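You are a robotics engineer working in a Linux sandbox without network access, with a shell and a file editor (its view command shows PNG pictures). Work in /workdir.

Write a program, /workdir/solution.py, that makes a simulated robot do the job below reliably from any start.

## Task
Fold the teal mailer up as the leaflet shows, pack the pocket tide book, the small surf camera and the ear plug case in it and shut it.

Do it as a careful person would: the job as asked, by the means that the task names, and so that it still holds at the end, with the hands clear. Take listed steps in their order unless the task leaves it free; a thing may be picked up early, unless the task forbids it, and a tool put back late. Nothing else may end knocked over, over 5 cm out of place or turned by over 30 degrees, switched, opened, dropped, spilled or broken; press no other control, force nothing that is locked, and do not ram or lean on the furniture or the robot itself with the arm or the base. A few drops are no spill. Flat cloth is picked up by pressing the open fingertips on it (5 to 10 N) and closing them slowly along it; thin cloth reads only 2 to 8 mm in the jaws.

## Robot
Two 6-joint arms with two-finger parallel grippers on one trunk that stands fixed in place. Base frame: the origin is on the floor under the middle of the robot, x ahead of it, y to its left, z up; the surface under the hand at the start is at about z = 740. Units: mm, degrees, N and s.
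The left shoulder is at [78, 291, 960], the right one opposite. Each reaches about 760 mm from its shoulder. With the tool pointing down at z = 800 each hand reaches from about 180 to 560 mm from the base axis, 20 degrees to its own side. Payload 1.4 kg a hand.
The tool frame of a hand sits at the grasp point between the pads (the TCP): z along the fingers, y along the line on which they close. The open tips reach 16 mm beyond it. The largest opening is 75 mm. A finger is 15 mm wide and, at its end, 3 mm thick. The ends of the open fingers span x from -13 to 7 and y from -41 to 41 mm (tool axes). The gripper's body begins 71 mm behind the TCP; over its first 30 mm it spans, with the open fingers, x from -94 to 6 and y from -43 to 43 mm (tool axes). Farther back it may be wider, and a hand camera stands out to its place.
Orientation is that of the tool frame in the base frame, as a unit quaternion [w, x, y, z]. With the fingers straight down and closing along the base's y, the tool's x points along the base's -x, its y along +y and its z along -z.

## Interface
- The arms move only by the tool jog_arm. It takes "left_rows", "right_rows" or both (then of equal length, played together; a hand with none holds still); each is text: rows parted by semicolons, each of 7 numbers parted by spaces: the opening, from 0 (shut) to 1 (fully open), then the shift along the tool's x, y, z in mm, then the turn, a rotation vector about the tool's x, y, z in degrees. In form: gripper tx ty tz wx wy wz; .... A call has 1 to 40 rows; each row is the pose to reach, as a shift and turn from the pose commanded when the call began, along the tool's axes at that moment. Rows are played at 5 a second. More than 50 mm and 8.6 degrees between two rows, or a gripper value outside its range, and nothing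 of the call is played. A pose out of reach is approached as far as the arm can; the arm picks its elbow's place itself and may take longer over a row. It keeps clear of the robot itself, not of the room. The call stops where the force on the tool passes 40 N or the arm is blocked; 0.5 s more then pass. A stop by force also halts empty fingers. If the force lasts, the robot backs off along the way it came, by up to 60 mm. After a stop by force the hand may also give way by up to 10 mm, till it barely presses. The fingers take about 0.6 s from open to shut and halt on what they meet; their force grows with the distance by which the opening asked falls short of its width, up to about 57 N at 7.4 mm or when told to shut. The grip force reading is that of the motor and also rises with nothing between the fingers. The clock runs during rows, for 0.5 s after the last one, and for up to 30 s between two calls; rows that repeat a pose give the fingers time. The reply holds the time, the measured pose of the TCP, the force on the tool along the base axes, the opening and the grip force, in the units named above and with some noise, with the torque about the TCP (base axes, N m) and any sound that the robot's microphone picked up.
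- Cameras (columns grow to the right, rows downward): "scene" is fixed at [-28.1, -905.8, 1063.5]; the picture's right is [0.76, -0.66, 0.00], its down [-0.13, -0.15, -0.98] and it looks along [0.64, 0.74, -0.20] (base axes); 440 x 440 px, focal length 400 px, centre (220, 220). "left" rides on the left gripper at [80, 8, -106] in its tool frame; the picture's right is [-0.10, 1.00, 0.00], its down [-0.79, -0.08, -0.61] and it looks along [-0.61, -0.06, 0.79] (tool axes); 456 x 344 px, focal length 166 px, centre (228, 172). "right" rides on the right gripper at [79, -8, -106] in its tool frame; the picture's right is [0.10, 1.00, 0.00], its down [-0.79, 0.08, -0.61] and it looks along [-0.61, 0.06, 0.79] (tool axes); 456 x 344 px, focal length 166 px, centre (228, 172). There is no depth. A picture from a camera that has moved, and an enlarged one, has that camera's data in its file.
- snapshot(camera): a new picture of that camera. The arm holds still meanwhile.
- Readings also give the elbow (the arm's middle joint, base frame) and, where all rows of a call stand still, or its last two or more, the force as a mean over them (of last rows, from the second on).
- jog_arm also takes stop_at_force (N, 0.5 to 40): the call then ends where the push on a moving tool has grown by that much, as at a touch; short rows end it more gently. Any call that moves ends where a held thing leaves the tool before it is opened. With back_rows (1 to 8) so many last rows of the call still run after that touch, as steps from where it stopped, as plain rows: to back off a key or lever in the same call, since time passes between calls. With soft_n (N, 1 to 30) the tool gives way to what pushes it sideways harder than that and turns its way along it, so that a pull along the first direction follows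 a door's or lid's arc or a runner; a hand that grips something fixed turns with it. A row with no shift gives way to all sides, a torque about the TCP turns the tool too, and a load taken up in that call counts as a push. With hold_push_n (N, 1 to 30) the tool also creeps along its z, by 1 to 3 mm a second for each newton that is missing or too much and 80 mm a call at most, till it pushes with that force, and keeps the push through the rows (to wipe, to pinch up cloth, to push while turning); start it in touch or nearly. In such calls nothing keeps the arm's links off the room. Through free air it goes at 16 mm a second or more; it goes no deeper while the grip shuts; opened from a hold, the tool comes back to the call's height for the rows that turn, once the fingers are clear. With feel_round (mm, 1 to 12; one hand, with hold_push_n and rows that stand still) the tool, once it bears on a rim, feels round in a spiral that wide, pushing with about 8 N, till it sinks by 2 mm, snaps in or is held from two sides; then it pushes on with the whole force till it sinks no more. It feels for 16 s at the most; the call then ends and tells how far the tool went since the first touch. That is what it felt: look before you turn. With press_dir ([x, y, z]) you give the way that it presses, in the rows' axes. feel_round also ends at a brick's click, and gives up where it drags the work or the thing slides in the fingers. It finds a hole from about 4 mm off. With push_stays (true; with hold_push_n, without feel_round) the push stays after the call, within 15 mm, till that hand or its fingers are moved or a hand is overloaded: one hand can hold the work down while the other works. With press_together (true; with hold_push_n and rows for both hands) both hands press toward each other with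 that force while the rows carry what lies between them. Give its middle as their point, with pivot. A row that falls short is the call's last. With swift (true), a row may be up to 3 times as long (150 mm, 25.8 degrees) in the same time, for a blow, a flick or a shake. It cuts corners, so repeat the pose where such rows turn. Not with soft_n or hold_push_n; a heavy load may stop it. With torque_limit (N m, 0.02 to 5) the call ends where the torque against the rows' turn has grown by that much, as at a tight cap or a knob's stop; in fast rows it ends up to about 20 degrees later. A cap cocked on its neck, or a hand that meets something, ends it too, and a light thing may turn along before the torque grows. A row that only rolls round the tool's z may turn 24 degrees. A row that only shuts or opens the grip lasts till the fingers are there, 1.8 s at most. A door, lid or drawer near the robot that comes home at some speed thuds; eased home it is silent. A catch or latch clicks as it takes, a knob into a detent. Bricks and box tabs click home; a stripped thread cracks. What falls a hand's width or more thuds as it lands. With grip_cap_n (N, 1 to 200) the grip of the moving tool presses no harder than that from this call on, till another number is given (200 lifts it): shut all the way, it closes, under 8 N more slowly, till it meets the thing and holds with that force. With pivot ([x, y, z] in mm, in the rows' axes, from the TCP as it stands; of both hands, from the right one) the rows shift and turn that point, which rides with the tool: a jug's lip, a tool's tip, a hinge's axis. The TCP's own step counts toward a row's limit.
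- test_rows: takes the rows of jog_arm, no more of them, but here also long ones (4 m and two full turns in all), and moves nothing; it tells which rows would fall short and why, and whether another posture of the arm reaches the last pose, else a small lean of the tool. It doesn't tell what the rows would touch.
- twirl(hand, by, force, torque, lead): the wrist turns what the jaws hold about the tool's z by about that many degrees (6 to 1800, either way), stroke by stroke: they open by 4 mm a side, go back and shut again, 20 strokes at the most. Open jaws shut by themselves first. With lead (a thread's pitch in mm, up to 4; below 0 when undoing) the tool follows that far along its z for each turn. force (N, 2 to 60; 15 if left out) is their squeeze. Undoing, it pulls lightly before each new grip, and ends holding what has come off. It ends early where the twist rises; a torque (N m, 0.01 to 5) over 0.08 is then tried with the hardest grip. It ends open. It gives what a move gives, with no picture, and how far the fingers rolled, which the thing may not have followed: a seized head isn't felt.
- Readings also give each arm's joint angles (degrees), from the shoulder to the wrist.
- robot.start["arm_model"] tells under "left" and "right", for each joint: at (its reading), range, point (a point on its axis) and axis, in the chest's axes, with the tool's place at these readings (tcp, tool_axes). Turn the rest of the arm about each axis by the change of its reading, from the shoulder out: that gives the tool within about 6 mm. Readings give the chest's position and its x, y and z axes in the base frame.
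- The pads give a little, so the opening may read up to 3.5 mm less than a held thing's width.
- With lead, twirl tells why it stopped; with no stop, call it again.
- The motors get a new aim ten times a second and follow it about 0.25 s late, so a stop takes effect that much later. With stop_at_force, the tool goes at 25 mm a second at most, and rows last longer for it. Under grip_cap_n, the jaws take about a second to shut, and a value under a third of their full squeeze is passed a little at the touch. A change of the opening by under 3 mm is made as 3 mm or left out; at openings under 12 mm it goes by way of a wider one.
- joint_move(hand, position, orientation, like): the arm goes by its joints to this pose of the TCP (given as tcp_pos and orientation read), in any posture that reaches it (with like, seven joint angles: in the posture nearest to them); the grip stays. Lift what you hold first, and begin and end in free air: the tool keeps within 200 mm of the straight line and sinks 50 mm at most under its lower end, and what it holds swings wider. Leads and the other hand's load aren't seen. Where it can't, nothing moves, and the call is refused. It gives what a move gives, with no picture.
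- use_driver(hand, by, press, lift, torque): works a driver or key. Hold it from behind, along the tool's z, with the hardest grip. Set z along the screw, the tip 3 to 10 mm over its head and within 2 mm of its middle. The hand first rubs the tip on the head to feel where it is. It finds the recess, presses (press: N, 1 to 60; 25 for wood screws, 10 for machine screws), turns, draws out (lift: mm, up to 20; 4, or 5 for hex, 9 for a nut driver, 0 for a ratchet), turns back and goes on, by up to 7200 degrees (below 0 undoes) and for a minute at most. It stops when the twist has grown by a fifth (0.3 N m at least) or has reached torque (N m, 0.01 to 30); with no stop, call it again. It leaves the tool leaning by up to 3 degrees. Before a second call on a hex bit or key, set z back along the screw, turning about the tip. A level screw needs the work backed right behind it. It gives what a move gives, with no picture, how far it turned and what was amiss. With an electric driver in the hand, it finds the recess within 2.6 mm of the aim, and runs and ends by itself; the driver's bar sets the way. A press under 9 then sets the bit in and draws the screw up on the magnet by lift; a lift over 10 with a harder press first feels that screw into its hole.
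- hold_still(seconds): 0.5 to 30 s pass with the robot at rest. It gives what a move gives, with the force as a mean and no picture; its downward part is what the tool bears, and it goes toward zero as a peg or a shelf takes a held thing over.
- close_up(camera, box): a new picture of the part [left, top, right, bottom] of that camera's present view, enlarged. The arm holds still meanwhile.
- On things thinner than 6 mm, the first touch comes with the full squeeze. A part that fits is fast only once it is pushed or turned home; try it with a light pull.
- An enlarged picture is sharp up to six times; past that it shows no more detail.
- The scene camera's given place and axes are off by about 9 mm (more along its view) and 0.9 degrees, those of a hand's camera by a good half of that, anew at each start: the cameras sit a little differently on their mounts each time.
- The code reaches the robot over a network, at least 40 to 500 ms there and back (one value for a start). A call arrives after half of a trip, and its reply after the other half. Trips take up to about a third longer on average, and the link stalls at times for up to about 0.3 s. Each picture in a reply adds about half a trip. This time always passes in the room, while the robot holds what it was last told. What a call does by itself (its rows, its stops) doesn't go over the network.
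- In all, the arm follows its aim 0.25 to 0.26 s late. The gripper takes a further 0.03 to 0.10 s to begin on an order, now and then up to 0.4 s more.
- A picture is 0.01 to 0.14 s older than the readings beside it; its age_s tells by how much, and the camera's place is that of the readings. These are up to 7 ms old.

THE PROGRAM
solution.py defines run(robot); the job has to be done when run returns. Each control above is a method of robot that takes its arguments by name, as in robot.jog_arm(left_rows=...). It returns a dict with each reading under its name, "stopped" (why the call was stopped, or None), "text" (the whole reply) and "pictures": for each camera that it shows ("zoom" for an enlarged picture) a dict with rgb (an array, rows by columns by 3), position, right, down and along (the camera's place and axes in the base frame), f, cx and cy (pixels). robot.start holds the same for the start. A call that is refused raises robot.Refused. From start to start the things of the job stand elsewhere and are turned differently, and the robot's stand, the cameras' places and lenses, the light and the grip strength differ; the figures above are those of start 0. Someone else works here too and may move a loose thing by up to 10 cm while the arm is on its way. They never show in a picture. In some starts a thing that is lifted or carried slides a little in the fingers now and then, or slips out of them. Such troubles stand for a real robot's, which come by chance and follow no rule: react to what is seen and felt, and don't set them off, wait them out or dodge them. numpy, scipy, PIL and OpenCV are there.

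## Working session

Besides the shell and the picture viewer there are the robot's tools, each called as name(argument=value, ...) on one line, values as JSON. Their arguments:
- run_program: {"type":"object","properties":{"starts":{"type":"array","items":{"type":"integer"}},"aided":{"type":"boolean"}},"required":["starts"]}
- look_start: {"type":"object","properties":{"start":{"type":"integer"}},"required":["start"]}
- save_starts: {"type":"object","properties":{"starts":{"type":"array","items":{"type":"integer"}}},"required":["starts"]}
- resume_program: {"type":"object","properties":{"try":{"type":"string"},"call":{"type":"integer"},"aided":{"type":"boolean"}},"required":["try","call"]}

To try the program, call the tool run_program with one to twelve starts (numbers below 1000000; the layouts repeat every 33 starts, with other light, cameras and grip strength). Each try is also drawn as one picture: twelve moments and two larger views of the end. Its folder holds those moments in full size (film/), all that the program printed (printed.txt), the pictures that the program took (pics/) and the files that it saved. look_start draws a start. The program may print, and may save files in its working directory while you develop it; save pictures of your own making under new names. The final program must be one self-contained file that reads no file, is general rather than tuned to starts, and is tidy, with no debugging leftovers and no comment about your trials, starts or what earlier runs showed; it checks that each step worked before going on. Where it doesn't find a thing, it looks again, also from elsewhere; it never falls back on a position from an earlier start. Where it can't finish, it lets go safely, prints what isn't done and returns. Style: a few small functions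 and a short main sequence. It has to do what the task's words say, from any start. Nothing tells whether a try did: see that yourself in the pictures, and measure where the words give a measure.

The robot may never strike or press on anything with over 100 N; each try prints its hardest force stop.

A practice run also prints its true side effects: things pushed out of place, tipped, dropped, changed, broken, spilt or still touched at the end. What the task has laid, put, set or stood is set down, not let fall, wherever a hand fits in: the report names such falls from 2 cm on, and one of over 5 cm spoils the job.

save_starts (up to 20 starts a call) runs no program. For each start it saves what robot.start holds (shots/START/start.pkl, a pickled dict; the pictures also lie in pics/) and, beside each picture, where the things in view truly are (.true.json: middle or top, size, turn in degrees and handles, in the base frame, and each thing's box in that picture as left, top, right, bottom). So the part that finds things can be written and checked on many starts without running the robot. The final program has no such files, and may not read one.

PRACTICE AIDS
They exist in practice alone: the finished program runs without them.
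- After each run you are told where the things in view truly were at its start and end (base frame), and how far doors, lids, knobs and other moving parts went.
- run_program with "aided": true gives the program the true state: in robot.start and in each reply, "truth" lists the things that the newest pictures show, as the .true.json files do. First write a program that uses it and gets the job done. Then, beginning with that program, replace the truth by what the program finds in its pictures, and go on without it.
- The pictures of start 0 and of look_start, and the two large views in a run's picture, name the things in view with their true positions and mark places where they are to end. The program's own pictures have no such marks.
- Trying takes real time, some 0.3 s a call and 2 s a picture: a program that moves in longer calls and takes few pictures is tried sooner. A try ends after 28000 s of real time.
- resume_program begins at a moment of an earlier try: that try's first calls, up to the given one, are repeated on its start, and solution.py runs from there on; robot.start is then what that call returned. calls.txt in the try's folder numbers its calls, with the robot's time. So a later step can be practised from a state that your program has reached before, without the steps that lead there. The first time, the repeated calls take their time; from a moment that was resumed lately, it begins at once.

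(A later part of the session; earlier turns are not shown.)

View /workdir/v/lf.png

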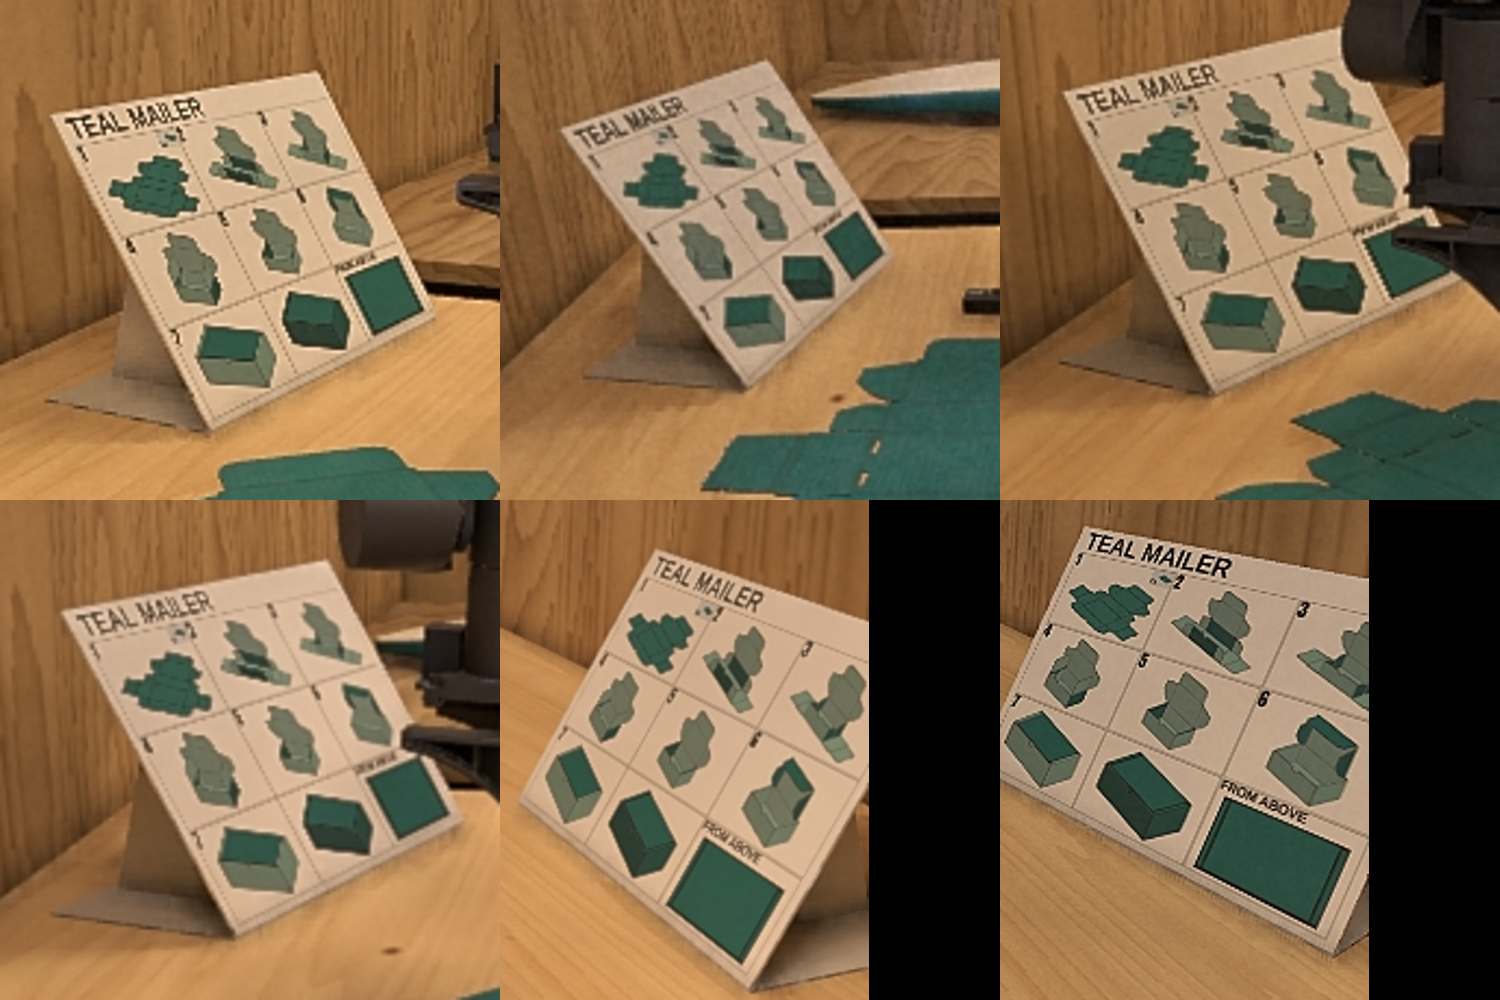

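```bash
cd /workdir; cat dev/core.py dev/main.py
```

```text
import copy
import re

import numpy as np
import cv2
from scipy.optimize import least_squares
from scipy.spatial.transform import Rotation

TABLE = 740.0
X, Y, Z = np.eye(3)
FLIP = np.diag([-1.0, 1.0, -1.0])
TIP = np.array([2.0, 0.0, 16.0])                      # middle of the fingers' ends, tool frame
LOW = np.array([-148, -88, 2, -88, 2, -118.0])
HIGH = np.array([173, 118, 175, 88, 178, 118.0])
STIFFNESS = np.array([80, 80, 80, 10, 10, 10.0])      # N m / rad
FRICTION = np.array([0.27, 0.95, 0.55, 0.45, 0.6, 0.45])  # degrees by which a moving joint trails
HULL = np.array([(0, 0, 0)] + [(x, y, z) for x in (-96, 4) for y in (-43, 43) for z in (-87, -180)]
                + [(100, y, z) for y in (-25, 25) for z in (-105, -150)])  # corners of the hand and its camera


class Trouble(Exception):
    """A step did not work."""


# ---------------------------------------------------------------- geometry

def vec(*values):
    return np.array(values, float)


def unit(v):
    return v / np.linalg.norm(v)


def turn(rotvec):
    """Rotation matrix of a rotation vector in degrees."""
    return cv2.Rodrigues(np.radians(np.asarray(rotvec, float)))[0]


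def turn_of(R):
    return np.degrees(Rotation.from_matrix(R).as_rotvec())


def pose(R=np.eye(3), p=(0, 0, 0)):
    T = np.eye(4)
    T[:3, :3], T[:3, 3] = R, p
    return T


def small(x):
    """Pose of a shift and a rotation vector."""
    return pose(turn(x[3:6]), x[:3])


def inv(T):
    return pose(T[:3, :3].T, -T[:3, :3].T @ T[:3, 3])


def apply(T, points):
    return np.asarray(points, float) @ T[:3, :3].T + T[:3, 3]


def wrap(degrees):
    return (degrees + 180) % 360 - 180


def on_table(x, y, yaw):
    return pose(turn(yaw * Z), (x, y, TABLE))


def forward(side, q):
    """Pose of the fingers' ends, and the joints' points and axes."""
    R, p = np.eye(3), vec(60, 300 * side, 960)
    points, axes = [], []
    for axis, angle, link in zip((-side * Z, Y, Y, Y, side * X, side * Z), q - vec(0, 0, 90, 90, 90, 0),
                                 ((20, 0, 0), (0, 0, 264), (245, 0, 60), (0, 0, -74), (0, 0, 0), (-44, 0, -166.3))):
        points.append(p)
        axes.append(R @ axis)
        R = R @ turn(axis * angle)
        p = p + R @ link
    return pose(R @ FLIP, p + R @ FLIP @ TIP), np.array(points), np.array(axes)


def inverse(side, T):
    """Joint angles for a pose of the fingers' ends; NaN where it is too far."""
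    w = apply(T, -TIP - (44, 0, 166.3)) - (60, 300 * side, 960)
    swing = np.arctan2(w[1], w[0])
    pitch, tilt, roll = Rotation.from_matrix(turn(-np.degrees(swing) * Z) @ T[:3, :3] @ FLIP).as_euler("YXZ")
    r, z = np.hypot(w[0], w[1]) - 20 + 74 * np.sin(pitch), w[2] + 74 * np.cos(pitch)
    span, upper, fore = np.hypot(r, z), 264, np.hypot(245, 60)
    if not 100 < span < upper + fore:
        return np.full(6, np.nan)
    shoulder = np.arctan2(r, z) - np.arccos((upper ** 2 + span ** 2 - fore ** 2) / (2 * upper * span))
    elbow = np.pi - np.arccos((upper ** 2 + fore ** 2 - span ** 2) / (2 * upper * fore)) + np.arctan2(60, 245)
    return np.degrees([-side * swing, shoulder, elbow, pitch - shoulder - elbow + np.pi,
                       side * tilt + np.pi / 2, side * roll])


def between(A, B, share):
    R = A[:3, :3] @ turn(share * turn_of(A[:3, :3].T @ B[:3, :3]))
    return pose(R, A[:3, 3] + share * (B[:3, 3] - A[:3, 3]))


# ---------------------------------------------------------------- arms

class Arm:
    """One arm, moved in true coordinates: its calibration, friction and give are allowed for."""

    def __init__(self, robot, name):
        self.robot, self.name, self.side = robot, name, 1 if name == "left" else -1
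        self.errors = np.zeros(18)          # joint offsets, base shift and turn, camera turn, hand shift
        self.stated = self.lens = None      # the camera's pose in the frame of the fingers' ends, as told and as found
        self.clicks = 0                     # how many were heard so far
        self.read(robot.start)
        self.sent = self.sensed
        self.aim, self.opening = self.at, self.width
        self.force, self.drag = np.zeros(3), np.zeros(6)
        self.taken_at = None                # where the thing in the jaws was picked up
        self.bearing = np.zeros(3)          # where on the hand the force acts

    def read(self, reply):
        w, x, y, z = reply[self.name + "_orientation"]
        self.sensed = pose(Rotation.from_quat([x, y, z, w]).as_matrix(), reply[self.name + "_tcp_pos"]) @ pose(p=TIP)
        self.q = inverse(self.side, self.sensed)
        self.width = reply[self.name + "_grip_width"]
        self.clicks += "".join(re.findall("heard:.*", reply.get("text", ""))).count("click")

    def true_pose(self, q, errors):
        return self.mount(errors) @ forward(self.side, q + errors[:6])[0] @ pose(p=errors[15:])

    def mount(self, errors):
        foot = pose(p=(60, 300 * self.side, 900))
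        return foot @ small(errors[6:12]) @ inv(foot)

    @property
    def at(self):
        return self.true_pose(self.q, self.errors)

    def camera(self, q):
        return self.true_pose(q, self.errors) @ pose(turn(self.errors[12:15])) @ self.lens

    def joints(self, T):
        return inverse(self.side, inv(self.mount(self.errors)) @ T @ pose(p=-self.errors[15:])) - self.errors[:6]

    def reaches(self, T, elbow=32):
        """Whether the joints allow the pose, with the hand clear of the robot's body."""
        q, hull = self.joints(T), apply(T, HULL)
        on_body = (hull[:, 0] < 185) & (hull[:, 2] < 860) & (np.abs(hull[:, 1]) < 470)
        return bool(np.all((q > LOW + 5) & (q < HIGH - 5)) and q[2] > elbow and not on_body.any())

    def within(self, T):
        """The pose, tilted about the fingers' ends as far as the arm needs to get there."""
        across = unit(np.cross(Z, T[:3, 3] - (60, 300 * self.side, 0)))
        for angle in sorted(range(-40, 41, 2), key=abs):
            for axis in (T[:3, 1], across):
                tilted = pose(turn(angle * axis) @ T[:3, :3], T[:3, 3])
                if self.reaches(tilted):
                    return tilted
        raise Trouble(f"the {self.name} hand cannot reach {T[:3, 3].round()}")

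    def command(self, T, force, before):
        """The pose to command so that the fingers' ends come to T and push with this force."""
        q = self.joints(T)
        if np.isnan(q).any():
            raise Trouble(f"the {self.name} hand cannot reach {T[:3, 3].round()}")
        self.drag = np.clip(self.drag + np.nan_to_num(q - self.joints(before)) / 0.25, -1, 1)
        tool, points, axes = forward(self.side, q)
        torque = np.cross(axes, apply(tool, self.bearing) - points) @ force / 1000
        return forward(self.side, q + np.degrees(torque / STIFFNESS) + FRICTION * self.drag)[0]

    def plan(self, way, speed):
        """Commanded poses and openings, row by row, along way points (pose, opening, force)."""
        rows = []
        for point in way:
            T, opening, force = (tuple(point) + (None, None))[:3] if isinstance(point, tuple) else (point, None, None)
            opening = self.opening if opening is None else opening
            force = np.zeros(3) if force is None else np.asarray(force, float)
            T, A, F, before = self.within(T), self.aim, self.force, self.aim
            travel = np.linalg.norm(T[:3, 3] - A[:3, 3] + (force - F) * (2, 2, 1.2))
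            twist = np.linalg.norm(turn_of(A[:3, :3].T @ T[:3, :3]))
            strain = twist + 1.4 * np.linalg.norm(force - F)
            count = int(np.ceil(max(travel / (speed / 5), twist / (speed / 12), strain / 5, 1)))
            for k in range(1, count + 1):
                step = between(A, T, k / count)
                rows.append((self.command(step, F + (force - F) * k / count, before), opening))
                before = step
            self.aim, self.opening, self.force = T, opening, force
        return rows

    def text(self, rows):
        """Rows in the form that jog_arm takes."""
        back = inv(self.sent @ pose(p=-TIP))
        steps = [(back @ T @ pose(p=-TIP), opening) for T, opening in rows]
        return "; ".join(" ".join(f"{v:.3f}" for v in (min(opening / 75, 1), *T[:3, 3], *turn_of(T[:3, :3])))
                         for T, opening in steps)

    def move(self, *way, speed=120, rest=1, **options):
        """Go along way points, each a pose or (pose, opening, force), and rest there for so many rows."""
        return play({self: self.plan(way, speed)}, rest, **options)

    def follow(self, *way, speed=60, limit=3, pushes=1):
        """Push along way points (pose, opening, force) one by one, adding the force that the hand's lag calls for."""
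        extra = np.zeros(3)
        for T, opening, force in way:
            for _ in range(pushes):
                self.move((T, opening, force + extra), speed=speed)
                _, points, axes = forward(self.side, self.q)
                levers, lag = np.cross(axes, self.sensed[:3, 3] - points), (self.aim - self.at)[:3, 3]
                extra = extra + 0.6 * np.linalg.solve(levers.T / STIFFNESS @ levers / 1000, lag)
                extra *= limit / max(np.linalg.norm(extra), limit)
                if lag @ unit(force) < 6:
                    break

    def jump(self, T, settle=1.2):
        """Go by the joints, through free air; this also puts the commanded pose beyond doubt."""
        self.force, self.drag = np.zeros(3), np.zeros(6)
        T = self.within(T)
        q = self.joints(T)
        sent = forward(self.side, q)[0]
        x, y, z, w = Rotation.from_matrix(sent[:3, :3]).as_quat()
        for _ in range(3):
            stop = self.robot.joint_move(hand=self.name, position=apply(sent, -TIP).tolist(), orientation=[w, x, y, z],
                                         like=np.insert(q, 2, 0).tolist())["stopped"]
            self.sent, self.aim = sent, T
            self.wait(settle)
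            if not stop:
                return
            self.give_up_aim()
            if q[2] > 60 or self.at[2, 3] < TABLE + 70:     # else it was the friction of a stretched arm, read as a force
                break
        raise Trouble(stop)

    def wait(self, seconds):
        reply = self.robot.hold_still(seconds=seconds)
        self.read(reply)
        watch(reply, [self])

    def relax(self):
        """Stop pushing: command the pose that the hand has."""
        self.aim, self.force, self.bearing = self.at, np.zeros(3), np.zeros(3)
        play({self: [(between(self.sent, self.sensed, k / 5), self.opening) for k in range(1, 6)]}, 0)

    def give_up_aim(self):
        """After a stop, the robot's commanded pose is the measured one."""
        self.sent, self.aim, self.force = self.sensed, self.at, np.zeros(3)


def play(plans, rest=1, may_stop=False, **options):
    """Play the planned rows of one or both arms together; a stop is trouble unless it is allowed for."""
    count = max(len(rows) for rows in plans.values()) + rest
    plans = {arm: rows + rows[-1:] * (count - len(rows)) for arm, rows in plans.items()}
    first = next(iter(plans))
    both = (first, first.other)
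    for _ in range(20):
        reply = first.robot.jog_arm(**{arm.name + "_rows": arm.text(rows[:40]) for arm, rows in plans.items()}, **options)
        for arm in both:
            arm.read(reply)
        stop = reply["stopped"] or ""
        short = max(map(float, sum(re.findall(r"short by ([\d.]+) mm and ([\d.]+)", reply["text"]), ("0",))))
        if "left the tool" in stop and first.taken_at is None:      # the card sprang out of the jaws: go on from there
            done = min(int(re.search(r"row (\d+)", stop)[1]), len(plans[first])) - 1
            left = len(plans[first]) - done
            for arm in both:
                rows = plans[arm][done:] if arm in plans else [(arm.sent, arm.opening)] * left
                arm.sent = arm.sensed
                plans[arm] = [(between(arm.sent, rows[0][0], share), rows[0][1]) for share in (0.25, 0.5, 0.75)] + rows
        elif stop or short > 5:
            for arm in both if stop else plans:
                arm.give_up_aim()
            if may_stop:
                watch(reply, list(plans))
                return reply
            raise Trouble(stop or "a hand fell short of its way") from watch(reply, list(plans))
        else:
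            for arm, rows in plans.items():
                arm.sent, plans[arm] = rows[:40][-1][0], rows[40:]
        watch(reply, list(plans))
        if not plans[first]:
            return reply
    raise Trouble("a move was stopped again and again")


def both_arms(robot):
    left, right = Arm(robot, "left"), Arm(robot, "right")
    left.other, right.other = right, left
    return left, right


# ---------------------------------------------------------------- the job

class Job:
    """The arms and what is known of the things on the table."""

    def __init__(self, robot):
        self.robot, self.arms = robot, both_arms(robot)
        self.mailer, self.edge, self.wood, self.places, self.views = None, None, None, dict.fromkeys(SIZES), []
        self.coming, self.height, self.from_side, self.tries = {}, 0, False, 0

    def expect(self, angles, height=0, from_side=False):
        """Note which creases the step at hand changes, to what, and how to look at them; give the frame to work in."""
        self.coming, self.height, self.from_side = angles, height, from_side
        return Station(self.mailer)

    def enough(self, angle):
        """The angle that a fold must have; a little less will do after two tries."""
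        return angle - 5 * (self.tries > 1)

    def see(self):
        """Look at the mailer with both hands' cameras, and measure its place and the creases at hand."""
        views = self.views = []
        for arm in self.arms:
            park(arm.other)
            arm.jump(viewpoint(arm, self.mailer, self.height))
            views.append(look(arm, UPPER if self.coming or self.mailer["back"] > 45 else WHOLE))
            if self.from_side:
                arm.jump(raised(side_point(arm, self.mailer), 80), 0.5)
                arm.move(side_point(arm, self.mailer), rest=5)
                views.append(look(arm, UPPER))
                arm.move(raised(arm.aim, 80), rest=0)
        park(self.arms[1])
        self.mailer = compare(self, views, fit_mailer(views, self.mailer, self.coming))
        return self.mailer

    def withdraw(self):
        """Set down what is carried, let go and bring both hands clear, whatever stops a single move."""
        for arm in 2 * sorted(self.arms, key=lambda arm: (arm.taken_at is not None, -arm.at[2, 2])):
            self.attempt(arm.relax)
            for _ in range(4):
                if arm.taken_at is not None and arm.width > 30:
                    self.attempt(put_back, arm)
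            arm.taken_at = None
            if arm.at[2, 3] < TABLE + 225:
                opening = min(arm.width + 14, 75) if arm.width > 1.5 else 0
                self.attempt(arm.move, (arm.at, opening), rest=3, grip_cap_n=200)
                for back, up in ((12, 0), (28, 40), (20, 60)):
                    self.attempt(arm.move, (raised(backed(arm.at, back), up), opening), speed=60, rest=0)
            self.attempt(park, arm)

    def attempt(self, action, *details, **options):
        """What an action gives, or None where it ran into trouble."""
        try:
            return action(*details, **options)
        except Exception as trouble:
            note("TROUBLE", getattr(action, "__name__", ""), trouble if isinstance(trouble, (Trouble, self.robot.Refused)) else __import__("traceback").format_exc()[-600:])

    def achieve(self, what, step, *details):
        """Repeat a step, from a safe state, till it tells that it worked; tell whether it did."""
        self.coming, self.height, self.from_side = {}, 0, False
        for self.tries in range(5):
            worked = self.attempt(step, self, *details)
            if worked:
                note("OK", what, "t%.0f" % _LAST["t"])
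                return True
            note("AGAIN", what)
            if worked is None:
                self.withdraw()
                if self.mailer:
                    self.attempt(self.see)
        return False


def look_round(job):
    """Find the blank, the table's edge and, roughly, the things to pack."""
    job.mailer, views = survey(job.arms, job.tries)
    job.wood = wood_colour(views)
    job.edge = table_edge(views, job.wood)
    job.places = {name: spot(name, views, job.edge, job.wood) for name in SIZES}
    surveyed(job)
    return True


def find(job, name, packing=False):
    """The arm for a thing, and its grasp as seen from just above it (None where it cannot be had so)."""
    place, job.places[name], empty = job.places[name], None, []
    mailer = vec(job.mailer["x"], job.mailer["y"], 175 if job.mailer["back"] > 45 else 0)       # the hand would hit it
    for tries in range(8):
        if place is None or np.linalg.norm(place[:2] - mailer[:2]) < mailer[2]:
            views = [view for arm in job.arms for view in overview(arm, tries // 2)]
            place = spot(name, views, job.edge, job.wood, [mailer] + empty)
            if place is None:
                empty = []
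                continue
        arm = job.arms[0 if place[1] > 40 else 1]
        park(arm.other)
        if arm.width < 70:
            arm.move((arm.aim, 75), rest=3)
        view = job.attempt(hover, arm, place)
        before, place = place, view and locate(name, view, place, job.wood)
        if place is None:
            empty.append((*before[:2], 40))
        elif np.linalg.norm(place[:2] - before[:2]) < 25:
            item_truth(job, name, place)
            job.places[name] = place
            return arm, *grasp(arm, name, place, packing)
    raise Trouble(f"the {name} was not found")


def waiting_place(job, arm, name):
    """A free place at the side, from which the thing can be packed later."""
    others = [place[:2] for other, place in job.places.items() if other != name and place is not None]
    x = max(job.edge + 90, 345)
    for place in [(x + ahead, aside) for aside in ((560, 650) if arm.side > 0 else (-340, -420)) for ahead in (0, 100)]:
        if all(np.linalg.norm(vec(*place) - other) > 92 for other in others):
            return vec(*place, 90 if name == "camera" else 0)
    raise Trouble(f"there is no room for the {name}")


def set_aside(job, name, anyway=False):
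    """Take a thing out of the space that folding needs."""
    if not anyway and job.places[name] is not None and not -315 < job.places[name][1] < 535:
        return True
    arm, T, width = find(job, name)
    if T is None:
        raise Trouble(f"the {name} is out of reach")
    goal, place = waiting_place(job, arm, name), job.places[name]
    hand = np.degrees(np.arctan2(T[1, 1], T[0, 1])) - 90
    job.places[name] = None
    take(arm, name, T, width)
    down = on_table(*goal[:2], (90 if width == 40 else 0) - hand) @ inv(on_table(*place[:2], 0)) @ T
    arm.move(raised(T, 30), raised(down, 30), speed=150)
    set_down(arm, down)
    job.places[name] = goal
    park(arm)
    return True


def bring_blank(job):
    """Slide the flat blank, stroke by stroke, to where it is folded, lid to the left."""
    ahead = max(job.edge - 248, 0)
    goal, turning = vec(400 + ahead, 80 - 0.6 * ahead, 0), vec(405 + ahead, 135 - ahead, 0)
    wanted, workable = vec(18, 25, 8), vec(40, 70, 20)
    for strokes in range(6):
        mailer = job.see()
        place = vec(mailer["x"], mailer["y"], wrap(mailer["yaw"]))
        if np.all(np.abs(place - goal) < np.minimum(wanted * (1 + 0.25 * max(strokes - 2, 0) + job.tries), workable)):
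            return True
        corners, places = stroke(job.arms, place, goal if abs(place[2]) < 30 else turning, job.edge)
        if corners is None:
            return np.all(np.abs(place - goal) < workable)
        note("stroke", place, places[-1])
        slide(job.arms, corners, places, job.edge)
        job.mailer = Mailer(*places[-1])
    return False


def loosen_front(job):
    if job.mailer["front"] < 11:
        break_front(*job.arms, job.expect({"front": 18}))
    return job.see()["front"] >= 11


def raise_back(job):
    if job.mailer["back"] < 78:
        fold_back(*job.arms, job.expect({"back": 86}), job.mailer["back"])
        job.mailer = job.mailer.but({("back ear", 1): -15, ("back ear", -1): -15})
    return job.see()["back"] >= 78


def raise_front(job):
    if job.mailer["front"] < job.enough(80):
        fold_front(*job.arms[::-1], job.expect({"front": 86, "back": 84}), 13 + 3 * job.tries)
    return job.see()["front"] >= job.enough(80)


def face_front(job):
    """See to it that the mailer stands in its working place, with its front wall toward the robot."""
    goal = Mailer(max(job.edge + 112, 432), 104, -90)

    def in_place():
        ahead, aside = (job.mailer.frame - goal.frame)[:2, 3]
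        return -20 < ahead < 45 and abs(aside) < 30 and abs(wrap(job.mailer["yaw"] + 90)) < 7

    if not in_place():
        job.expect({})
        set_mailer(job.arms[0], job.mailer, goal.frame)
        job.mailer = job.mailer.but({name: goal[name] for name in ("x", "y", "yaw")})
        job.see()
    return in_place()


def facing(job, step, *details):
    """A step that needs the mailer in its working place."""
    return face_front(job) and step(job, *details)


def fold_ears(job, arm):
    """Fold the two ears on the arm's side in, and set the walls upright again."""
    ears = [("front ear", -arm.side), ("back ear", -arm.side)]
    station = job.expect({**dict.fromkeys(ears, 90), "front": 84, "back": 88}, from_side=True)
    hold_floor(arm.other, station)
    for end, ear in zip((-1, 1), ears):
        if job.mailer[ear] < job.enough(87):
            fold_ear(arm, station, end, 155 + 4 * end + 3 * job.tries)
    erect(arm, station, 1, low=True)
    erect(arm, station, -1)
    park(arm)
    release_floor(arm.other, station)
    mailer = job.see()
    return min(mailer[ear] for ear in ears) >= job.enough(87) and min(mailer["front"], mailer["back"]) >= job.enough(80)


def raise_outer(job, arm):
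    """Fold a side wall up; where that has tipped the back wall over, set that upright again."""
    outer = ("outer", -arm.side)
    station = job.expect({outer: 33, "back": 87})
    is_up = job.mailer[outer] >= 20
    arm = job.arms[0] if is_up else arm
    hold_floor(arm.other, station)
    if is_up:
        erect(arm, station.shifted(2 * X), 1)
    else:
        raise_side(arm, station)
    park(arm)
    release_floor(arm.other, station)
    mailer = job.see()
    return mailer[outer] >= 20 and mailer["back"] >= job.enough(83)


def roll_inner(job, arm):
    """Fold a side wall's inner half down over the ears, till its tabs hold it."""
    wall = [(part, -arm.side) for part in ("outer", "top", "inner")]
    station = job.expect({**dict.fromkeys(wall, 90), "back": 89})
    if job.mailer[wall[0]] < 84:
        hold_floor(arm.other, station)
        roll_wall(arm, station)
        release_floor(arm.other, station)
        if not job.attempt(lock_wall, arm, station):
            hold_floor(arm.other, station)      # a loose wall clings to the jaws
            arm.move((arm.at, 75), rest=3, grip_cap_n=200)
            raise Trouble("the tabs did not click")
        job.mailer = job.mailer.but({"front": 89})
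        if job.see()[wall[0]] < 84:
            return False
    job.mailer = job.mailer.but(dict.fromkeys(wall + [(ear, -arm.side) for ear in ("front ear", "back ear")], 90))
    return True


def pack(job, name):
    """Put a thing into the mailer, and see that it lies there."""
    if not (job.tries and lies_in(name, job.arms[0], Station(job.mailer), job.wood)):
        arm, T, width = find(job, name, packing=True)
        if T is None:
            set_aside(job, name, anyway=True)
            return False
        job.places[name] = None
        take(arm, name, T, width)
        stow(arm, Station(job.mailer), name)
    found = lies_in(name, job.arms[0], Station(job.see()), job.wood)
    for each in SIZES if name == "camera" else (): item_truth(job, each, None)
    return found


def bend_tuck(job):
    station = job.expect({"lid": 0, "tuck": 78}, 130)
    if job.mailer["tuck"] < job.enough(66):
        hold_wall(job.arms[0], station)
        fold_tuck(job.arms[1], station, job.mailer["tuck"], 130)
        park(job.arms[1])
        release_wall(job.arms[0])
    return job.see()["tuck"] >= job.enough(66)


def bend_wing(job, arm):
    wing = ("wing", -arm.side)
    station = job.expect({"lid": 0, "tuck": job.mailer["tuck"], wing: 95}, 130)
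    if job.mailer[wing] < job.enough(86):
        hold_wall(arm.other, station)
        fold_wing(arm, station, 156 + 5 * (job.mailer[wing] > 70))
        park(arm)
        release_wall(arm.other)
    return job.see()[wing] >= job.enough(86)


def shut(job):
    """Shut the lid, and see that it stays down once the hands have left it."""
    home = shut_lid(job.arms[1], job.expect({"lid": 90, "tuck": 90}, from_side=True), job.mailer["lid"], job.mailer["tuck"])
    mailer = job.see()
    ajar, down = (cover(job.views, mailer.but({"lid": lid, "tuck": 180 - lid})) for lid in (86, 90))
    return home and mailer["lid"] > 86 and ajar < down + 50


def steps(job):
    """The leaflet's steps in their order: each one's name, function and details."""
    left, right = job.arms
    yield "finding the mailer", look_round
    for name in sorted(SIZES, key=lambda name: 0 if job.places[name] is None else -abs(job.places[name][1])):
        yield f"setting the {name} aside", set_aside, name
    yield "placing the blank", bring_blank
    yield "loosening the front wall", loosen_front
    yield "raising the back wall", raise_back
    yield "raising the front wall", raise_front
    yield "turning the mailer", face_front
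    for arm in (left, right):
        yield f"folding the {arm.name} ears", facing, fold_ears, arm
    for arm in (left, right):
        yield f"raising the {arm.name} outer wall", facing, raise_outer, arm
    for arm in (right, left):
        yield f"locking the {arm.name} inner wall", facing, roll_inner, arm
    for name in SIZES:
        yield f"packing the {name}", facing, pack, name
    yield "folding the tuck flap", facing, bend_tuck
    for arm in (right, left):
        yield f"folding the lid's {arm.name} wing", facing, bend_wing, arm
    yield "shutting the lid", shut


def run(robot):
    job = Job(robot)
    to_do = staged(job, steps(job))
    for step in to_do:
        if not job.achieve(*step):
            job.withdraw()
            print("Not done:", "; ".join(name for name, *_ in [step, *to_do]))
            return
    print("The mailer is folded, packed and shut.")
```

```bash
cd /workdir; sed -n 1,120p dev/vis.py; cat dev/survey.py dev/slide.py
```

```text
# ---------------------------------------------------------------- seeing

WHOLE, UPPER = (0, 0, 456, 344), (114, 0, 342, 172)     # parts of a hand camera's view; the upper is free of the hand


def camera_pose(picture):
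    return pose(np.array([picture["right"], picture["down"], picture["along"]]).T, picture["position"])


class View:
    """A picture and the place from which it was taken."""

    def __init__(self, picture, at):
        self.rgb = np.array(picture["rgb"], np.float32)
        self.f, self.centre, self.at = picture["f"], vec(picture["cx"], picture["cy"]) - 0.5, at

    def pixels(self, points, at=None):
        local = apply(inv(self.at if at is None else at), points)
        return self.centre + self.f * local[..., :2] / np.maximum(local[..., 2:], 1e-3)

    def colours(self, pixels):
        """Colours at a 2-D array of pixels; NaN outside of the picture and on the hand."""
        pixels = np.clip(pixels, -9, 9999).astype(np.float32)
        return cv2.remap(self.rgb, pixels[..., 0], pixels[..., 1], cv2.INTER_LINEAR, borderValue=(np.nan,) * 3)

    def on_plane(self, pixel, z):
        ray = self.at[:3, :3] @ vec(*(pixel - self.centre) / self.f, 1)
        return self.at[:3, 3] + ray * (z - self.at[2, 3]) / ray[2]


def look(arm, part=WHOLE):
    """What a hand's camera sees, with the hand itself blanked out."""
    if part == WHOLE:
        reply = arm.robot.snapshot(camera=arm.name)
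    else:
        reply = arm.robot.close_up(camera=arm.name, box=list(part))
    picture = reply["pictures"][arm.name if part == WHOLE else "zoom"]
    q = inverse(arm.side, camera_pose(picture) @ inv(arm.stated))
    view = View(picture, arm.camera(q))
    view.arm, view.q = arm, q
    finger = vec((8, -3, 3), (-6, -3, 3), (8, 6, 3), (-6, 6, 3), (10, -3, -78), (-95, -3, -78), (10, 28, -78), (10, 20, -50))
    palm = [(x, y, -75) for x, y in ((12, -64), (12, 64), (-400, -300), (-400, 300))]
    for shape in (palm, *[(finger + Y * arm.width / 2) * (1, side, 1) for side in (1, -1)]):
        cv2.fillConvexPoly(view.rgb, cv2.convexHull(view.pixels(shape, arm.lens).astype(np.int32)), (np.nan,) * 3)
    return view if keep(view, reply) else view


def tealness(rgb):
    return (rgb[..., 1] - rgb[..., 0]) / (rgb[..., 1] + rgb[..., 0] + 20)


def sight_fingers(arm, zooms):
    """Set the camera's place on the hand by where the ends of the open fingers show in enlarged pictures."""
    view = View(zooms[0], arm.stated)
    pictures = np.array([cv2.GaussianBlur(np.asarray(zoom["rgb"], np.float32), (0, 0), 1) for zoom in zooms])
    light, teal = pictures.max((0, 3)), tealness(pictures).max(0)
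    always_black = (light < 0.6 * np.percentile(light, 5) + 0.4 * np.median(light)) & (teal < 0.16)
    labels = cv2.connectedComponents(always_black.astype(np.uint8))[1]
    ends, found = vec((4.5, -38.4, 0), (4.5, 38.4, 0)), []
    for half in np.array_split(labels[-1], 2):
        rows, columns = np.nonzero(labels == np.bincount(half[half > 0], minlength=1).argmax())
        found.append((columns[rows <= rows.min() + 1].mean(), rows.min()))
    fit = least_squares(lambda shift: (view.pixels(ends + shift) - found).ravel(), np.zeros(3))
    note("sight", fit.x, fit.fun)
    if np.linalg.norm(fit.x) > 34 or np.abs(fit.fun).max() > 5:
        raise Trouble(f"the {arm.name} camera does not show its fingers")
    arm.lens = pose(p=-fit.x) @ arm.stated


def depth(eye, points, mailer):
    """How far behind each point the line of sight through it first meets the mailer."""
    first = np.full(len(points), np.inf)
    for name, T in mailer.poses().items():
        shape, start, ends = PANELS[name][3], apply(inv(T), eye), apply(inv(T), points)
        share = (BOARD / 2 * (1 + np.sign(start[2])) - start[2]) / (ends[:, 2] - start[2] + 1e-9)
        at = start[:2] + share[:, None] * (ends[:, :2] - start[:2])
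        sides = np.roll(shape, -1, 0)[:, :2] - shape[:, :2]
        cross = sides[:, 0] * (at[:, None, 1] - shape[:, 1]) - sides[:, 1] * (at[:, None, 0] - shape[:, 0])
        first = np.where((share > 0) & (np.all(cross >= 0, 1) | np.all(cross <= 0, 1)), np.minimum(first, share), first)
    return (first - 1) * np.linalg.norm(points - eye, axis=1)


def trace(view, mailer, span):
    """Match the panels' edges to borders of teal at most span pixels off.

    For each rim point: its place on the face in view, the border's pixel and normal, and the evidence (-1 to 1)."""
    eye = view.at[:3, 3]
    points, above = rim(mailer, np.array([RIM, RIM + Z]))
    face = RIM + np.sign(np.sum((above - points) * (eye - points), 1))[:, None] * Z * BOARD / 2
    pixels, along, within = view.pixels(rim(mailer, np.array([face, face + np.cross(RIM_OUT, Z), face - 4 * RIM_OUT])))
    normals = (along - pixels)[:, ::-1] * (1, -1)
    normals *= (np.sign(np.sum(normals * (pixels - within), 1)) / (np.linalg.norm(normals, axis=1) + 1e-9))[:, None]
    width = max(int(span * 0.7), 4)
    steps = np.arange(-2 * span - width, 2 * span + width) / 2 + 0.25
    colours = view.colours(pixels[:, None] + steps[:, None] * normals[:, None])
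    either_side = np.concatenate(rim(mailer, np.array([face - RIM_OUT, face + 5 * RIM_OUT])))
    before, beyond = depth(eye, either_side, mailer).reshape(2, -1)
    seen = ~np.isnan(colours).any((1, 2)) & (before > -3) & (beyond > 8)
    means = np.lib.stride_tricks.sliding_window_view(np.nan_to_num(colours), width, 1).mean(-1)
    inner, outer = means[:, :-width], means[:, width:]
    offsets = np.arange(-2 * span, 2 * span + 1) / 2
    drop = np.clip((tealness(inner) - tealness(outer) - 0.08) / 0.1, 0, 1) * (tealness(inner) > 0.08)
    step = np.maximum((inner - outer) @ vec(-1, 1, 0), 0) * drop
    best = (step * (1 - 0.7 * (offsets / span) ** 2)).argmax(1)
    peak = np.maximum(step - 0.7 * step[np.arange(len(best)), best, None], 0)
    peak = peak * (np.abs(offsets - offsets[best, None]) <= width / 2)
    offset = peak @ offsets / (peak.sum(1) + 1e-9)
    evidence = drop[np.arange(len(best)), best] * (1 - (offset / span) ** 2) - (tealness(inner).max(1) < 0.08)
    return face, pixels + offset[:, None] * normals, normals, evidence * seen


def misses(view, mailer, traced, at):
    """By how many pixels the edges miss the borders that they were matched to."""
    face, found, normals, evidence = traced
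    return np.sum((view.pixels(rim(mailer, face), at) - found) * normals, 1)[evidence > 0.2]


def place_camera(view, mailer):
    """Find where the camera truly is by the mailer's edges; tell whether they then fit well."""
    for span in (24, 14, 8, 5, 3):


# ---------------------------------------------------------------- surveying

def slanted(side, lean, pitch=0, roll=0):
    """Fingers down, leaning in from the arm's own side, tipped forward by pitch and rolled."""
    return turn(-side * lean * X) @ turn(-pitch * Y) @ turn(-side * roll * Z) @ FLIP


def park(arm):
    T = pose(slanted(arm.side, 0, 5), (270, 380 * arm.side, 975))
    if np.abs(arm.aim - T).max() > 0.1:
        arm.jump(T, 0.5)


def overview(arm, tries=0):
    """Three pictures that show all of the table on the arm's side; each further try looks from elsewhere."""
    views, y = [], (310, 255, 350)[tries % 3] * arm.side
    for pitch, x, z in ((-12, 290, 920), (20, 440, 1000)):
        arm.jump(pose(slanted(arm.side, 0, pitch), (x, y, z)))
        views.append(look(arm))
    park(arm)
    arm.wait(0.7)
    return views + [look(arm)]


def viewpoint(arm, mailer, height=0):
    """A pose from which the camera looks down on the mailer, at a point this high above its floor."""
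    R = turn(-35 * arm.side * Z) @ slanted(arm.side, 0, 14 + height / 7)
    x, y = np.clip((mailer["x"], mailer["y"]), (300, -150), (560, 300))
    return pose(R, (x - 55, y + 37 * arm.side, TABLE + 268))


def side_point(arm, mailer):
    """A pose from which the camera looks at the mailer from the side, low over the table."""
    R = turn(24 * arm.side * Z) @ slanted(arm.side, 70, 0, 90)
    return pose(R, (mailer["x"] - 5, mailer["y"] + 190 * arm.side, TABLE + 130))


def calibration_views(arm, mailer, tries):
    """Look at the flat blank from many postures; each further try looks from elsewhere."""
    middle = np.clip(apply(mailer.frame, (0, 60, 0)), (360, -40, 0), (470, 120, 999)) + (0, 30, -20)[tries % 3] * arm.side * Y
    poses = [pose(slanted(arm.side, *slant), middle + vec(*shift) * (1, arm.side, 1)) for *slant, shift in (
        (0, 0, 0, (-90, 60, 180)), (25, 20, 0, (-40, 0, 130)), (0, 25, 50, (-20, 70, 150)), (15, 0, 100, (0, 40, 140)),
        (50, 0, 85, (20, 20, 130)), (40, -10, 40, (-40, 60, 110)), (65, 15, 0, (-50, 90, 100)), (35, 0, -25, (-70, 10, 130)))]
    views, zooms = [], []
    arm.move((arm.aim, 75), rest=3)
    for T in poses + [viewpoint(arm, Mailer(*middle[:2], 0))]:
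        arm.jump(T)
        zooms.append(arm.robot.close_up(camera=arm.name, box=[150, 102, 306, 220])["pictures"]["zoom"])
        views.append(look(arm))
    park(arm)
    sight_fingers(arm, zooms)
    return views


def wood_colour(views):
    """The colour of the bare table."""
    rgb = np.stack([table_map(views, lambda rgb: rgb[..., channel], TABLE, 8)[35:60, 20:160] for channel in range(3)], -1)
    return np.median(rgb[tealness(rgb) < -0.03], 0)


def is_wood(rgb, wood):
    red, green, blue = np.moveaxis(rgb / wood, -1, 0)
    return (red > 0.68) & (np.abs(green - red) < 0.2) & (blue < red + 0.35)


def table_edge(views, wood):
    """How far ahead the table begins."""
    bare = table_map(views, lambda rgb: np.where(tealness(rgb) > 0.08, 0, is_wood(rgb, wood) - 0.5), TABLE, 4)[:75]
    return 104 + 4 * np.cumsum(bare[:, 110:290].sum(1)).argmin()


def survey(arms, tries):
    """Find the flat blank and the table's edge, and calibrate both arms."""
    for arm in arms:
        arm.stated = arm.lens = inv(arm.sensed) @ camera_pose(arm.robot.start["pictures"][arm.name])
        park(arm)
    wide = [view for arm in arms for view in overview(arm, tries)]
    mailer = find_blank(wide)
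    if mailer is None:
        raise Trouble("the mailer is not in sight")
    views = [view for arm in arms for view in calibration_views(arm, mailer, tries)]
    for _ in range(2):
        placed = [view for view in views if place_camera(view, mailer)]
        mailer = calibrate(arms, placed, mailer)
        for view in views + wide:
            view.at = view.arm.camera(view.q)
    if min(sum(view.arm is arm for view in placed) for arm in arms) < 6:
        raise Trouble("the mailer did not show clearly")
    return mailer, wide
# ---------------------------------------------------------------- sliding the flat blank

# pairs of opposite inner corners, each with its way out, and the sense of turning that the pair drives best
NOTCHES = [((136, -56), (1, -1), (-136, 56), (-1, 1), 1), ((136, 56), (1, 1), (-136, -56), (-1, -1), -1),
           ((78, 218), (1, 0.4), (-136, -56), (-1, -1), -1), ((-78, 218), (-1, 0.4), (136, -56), (1, -1), 1)]


def upright(arm, point):
    """The most upright pose in which the fingers' ends reach a point, if possible with a well bent elbow, or None."""
    away = np.degrees(np.arctan2(point[1] - 300 * arm.side, point[0] - 60))
    for elbow, pitch in [(55, pitch) for pitch in sorted(range(-20, 31, 2), key=abs)] + [(45, 32), (45, 36), (36, 40)]:
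        T = pose(turn(0.7 * away * Z) @ slanted(arm.side, 0, pitch), point)
        if arm.reaches(T, elbow) and arm.reaches(raised(T, 45)):
            return T


def squeezing(arms, place, corners, edge, gap=5):
    """Both hands' poses in two opposite corners of the blank, if they can be there."""
    points = apply(on_table(*place), [(*(corner + gap * vec(*out)), 1.5) for corner, out in corners])
    poses = [upright(arm, point) for arm, point in zip(arms, points)]
    if poses[0] is None or poses[1] is None or min(T[0, 3] for T in poses) < edge + 15:
        return None
    apart = poses[0][:3, 3] - poses[1][:3, 3]
    return poses if apart[1] > 0.3 * abs(apart[0]) else None


def room(place):
    """How far the flat blank stays from the robot's axis."""
    return np.linalg.norm(apply(on_table(*place), RIM)[:, :2], axis=1).min()


def stroke(arms, start, goal, edge):
    """The pair of corners and the blank's places with which it gets nearest to the goal in one go."""
    best = (10, None, None)
    change = vec(goal[0] - start[0], goal[1] - start[1], wrap(goal[2] - start[2]))
    for a, a_out, b, b_out, sense in NOTCHES:
        most = 180 if sense * change[2] > 0 else 50
        for corners in (((a, a_out), (b, b_out)), ((b, b_out), (a, a_out))):
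            if squeezing(arms, start, corners, edge, 13) is None:
                continue
            places = [start]
            for part in (change * (1, 1, 0), np.clip(change[2], -most, most) * Z):
                count = int(np.linalg.norm(part * (1, 1, 2.5)) / 12) + 1
                for _ in range(count):
                    place = places[-1] + part / count
                    if squeezing(arms, place, corners, edge) is None or room(place) < min(room(start), 112):
                        break
                    places.append(place)
            gain = np.linalg.norm((places[-1] - start) * (1, 1, 2.5))
            if gain > best[0] + 10:
                best = (gain, corners, places)
    return best[1:]


def slide(arms, corners, places, edge):
    """Cage the blank between two fingertips in its corners and take it along."""
    for arm, T in zip(arms, squeezing(arms, places[0], corners, edge, 13)):
        touch(arm, T, -3 * Z, above=45)
    level = {arm: max((arm.at - arm.aim)[2, 3] - 4, 0) for arm in arms}       # where the table felt higher than reckoned
    rows = {arm: [] for arm in arms}
    for index, place in enumerate(places):
        poses = squeezing(arms, place, corners, edge)
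        for arm, T, other in zip(arms, poses, poses[::-1]):
            heading = unit(T[:3, 3] - arm.aim[:3, 3] + 1e-3 * X) * (1, 1, 0)
            outward = max(heading @ unit(T[:3, 3] - (60, 300 * arm.side, TABLE)), 0)        # that way a finger digs in
            force = 2 * heading + unit(other[:3, 3] - T[:3, 3]) - 3 * (1 - outward) * Z
            rows[arm] += arm.plan([(raised(T, level[arm]), 0, force)], 55 if index else 30)
        count = max(len(part) for part in rows.values())
        rows = {arm: part + part[-1:] * (count - len(part)) for arm, part in rows.items()}
    play(rows, rest=2)
    away = squeezing(arms, places[-1], corners, edge - 20, 13) or poses
    play({arm: arm.plan([raised(T, 3 + level[arm])], 40) + arm.plan([raised(T, 45)], 100)
          for arm, T in zip(arms, away)})
```

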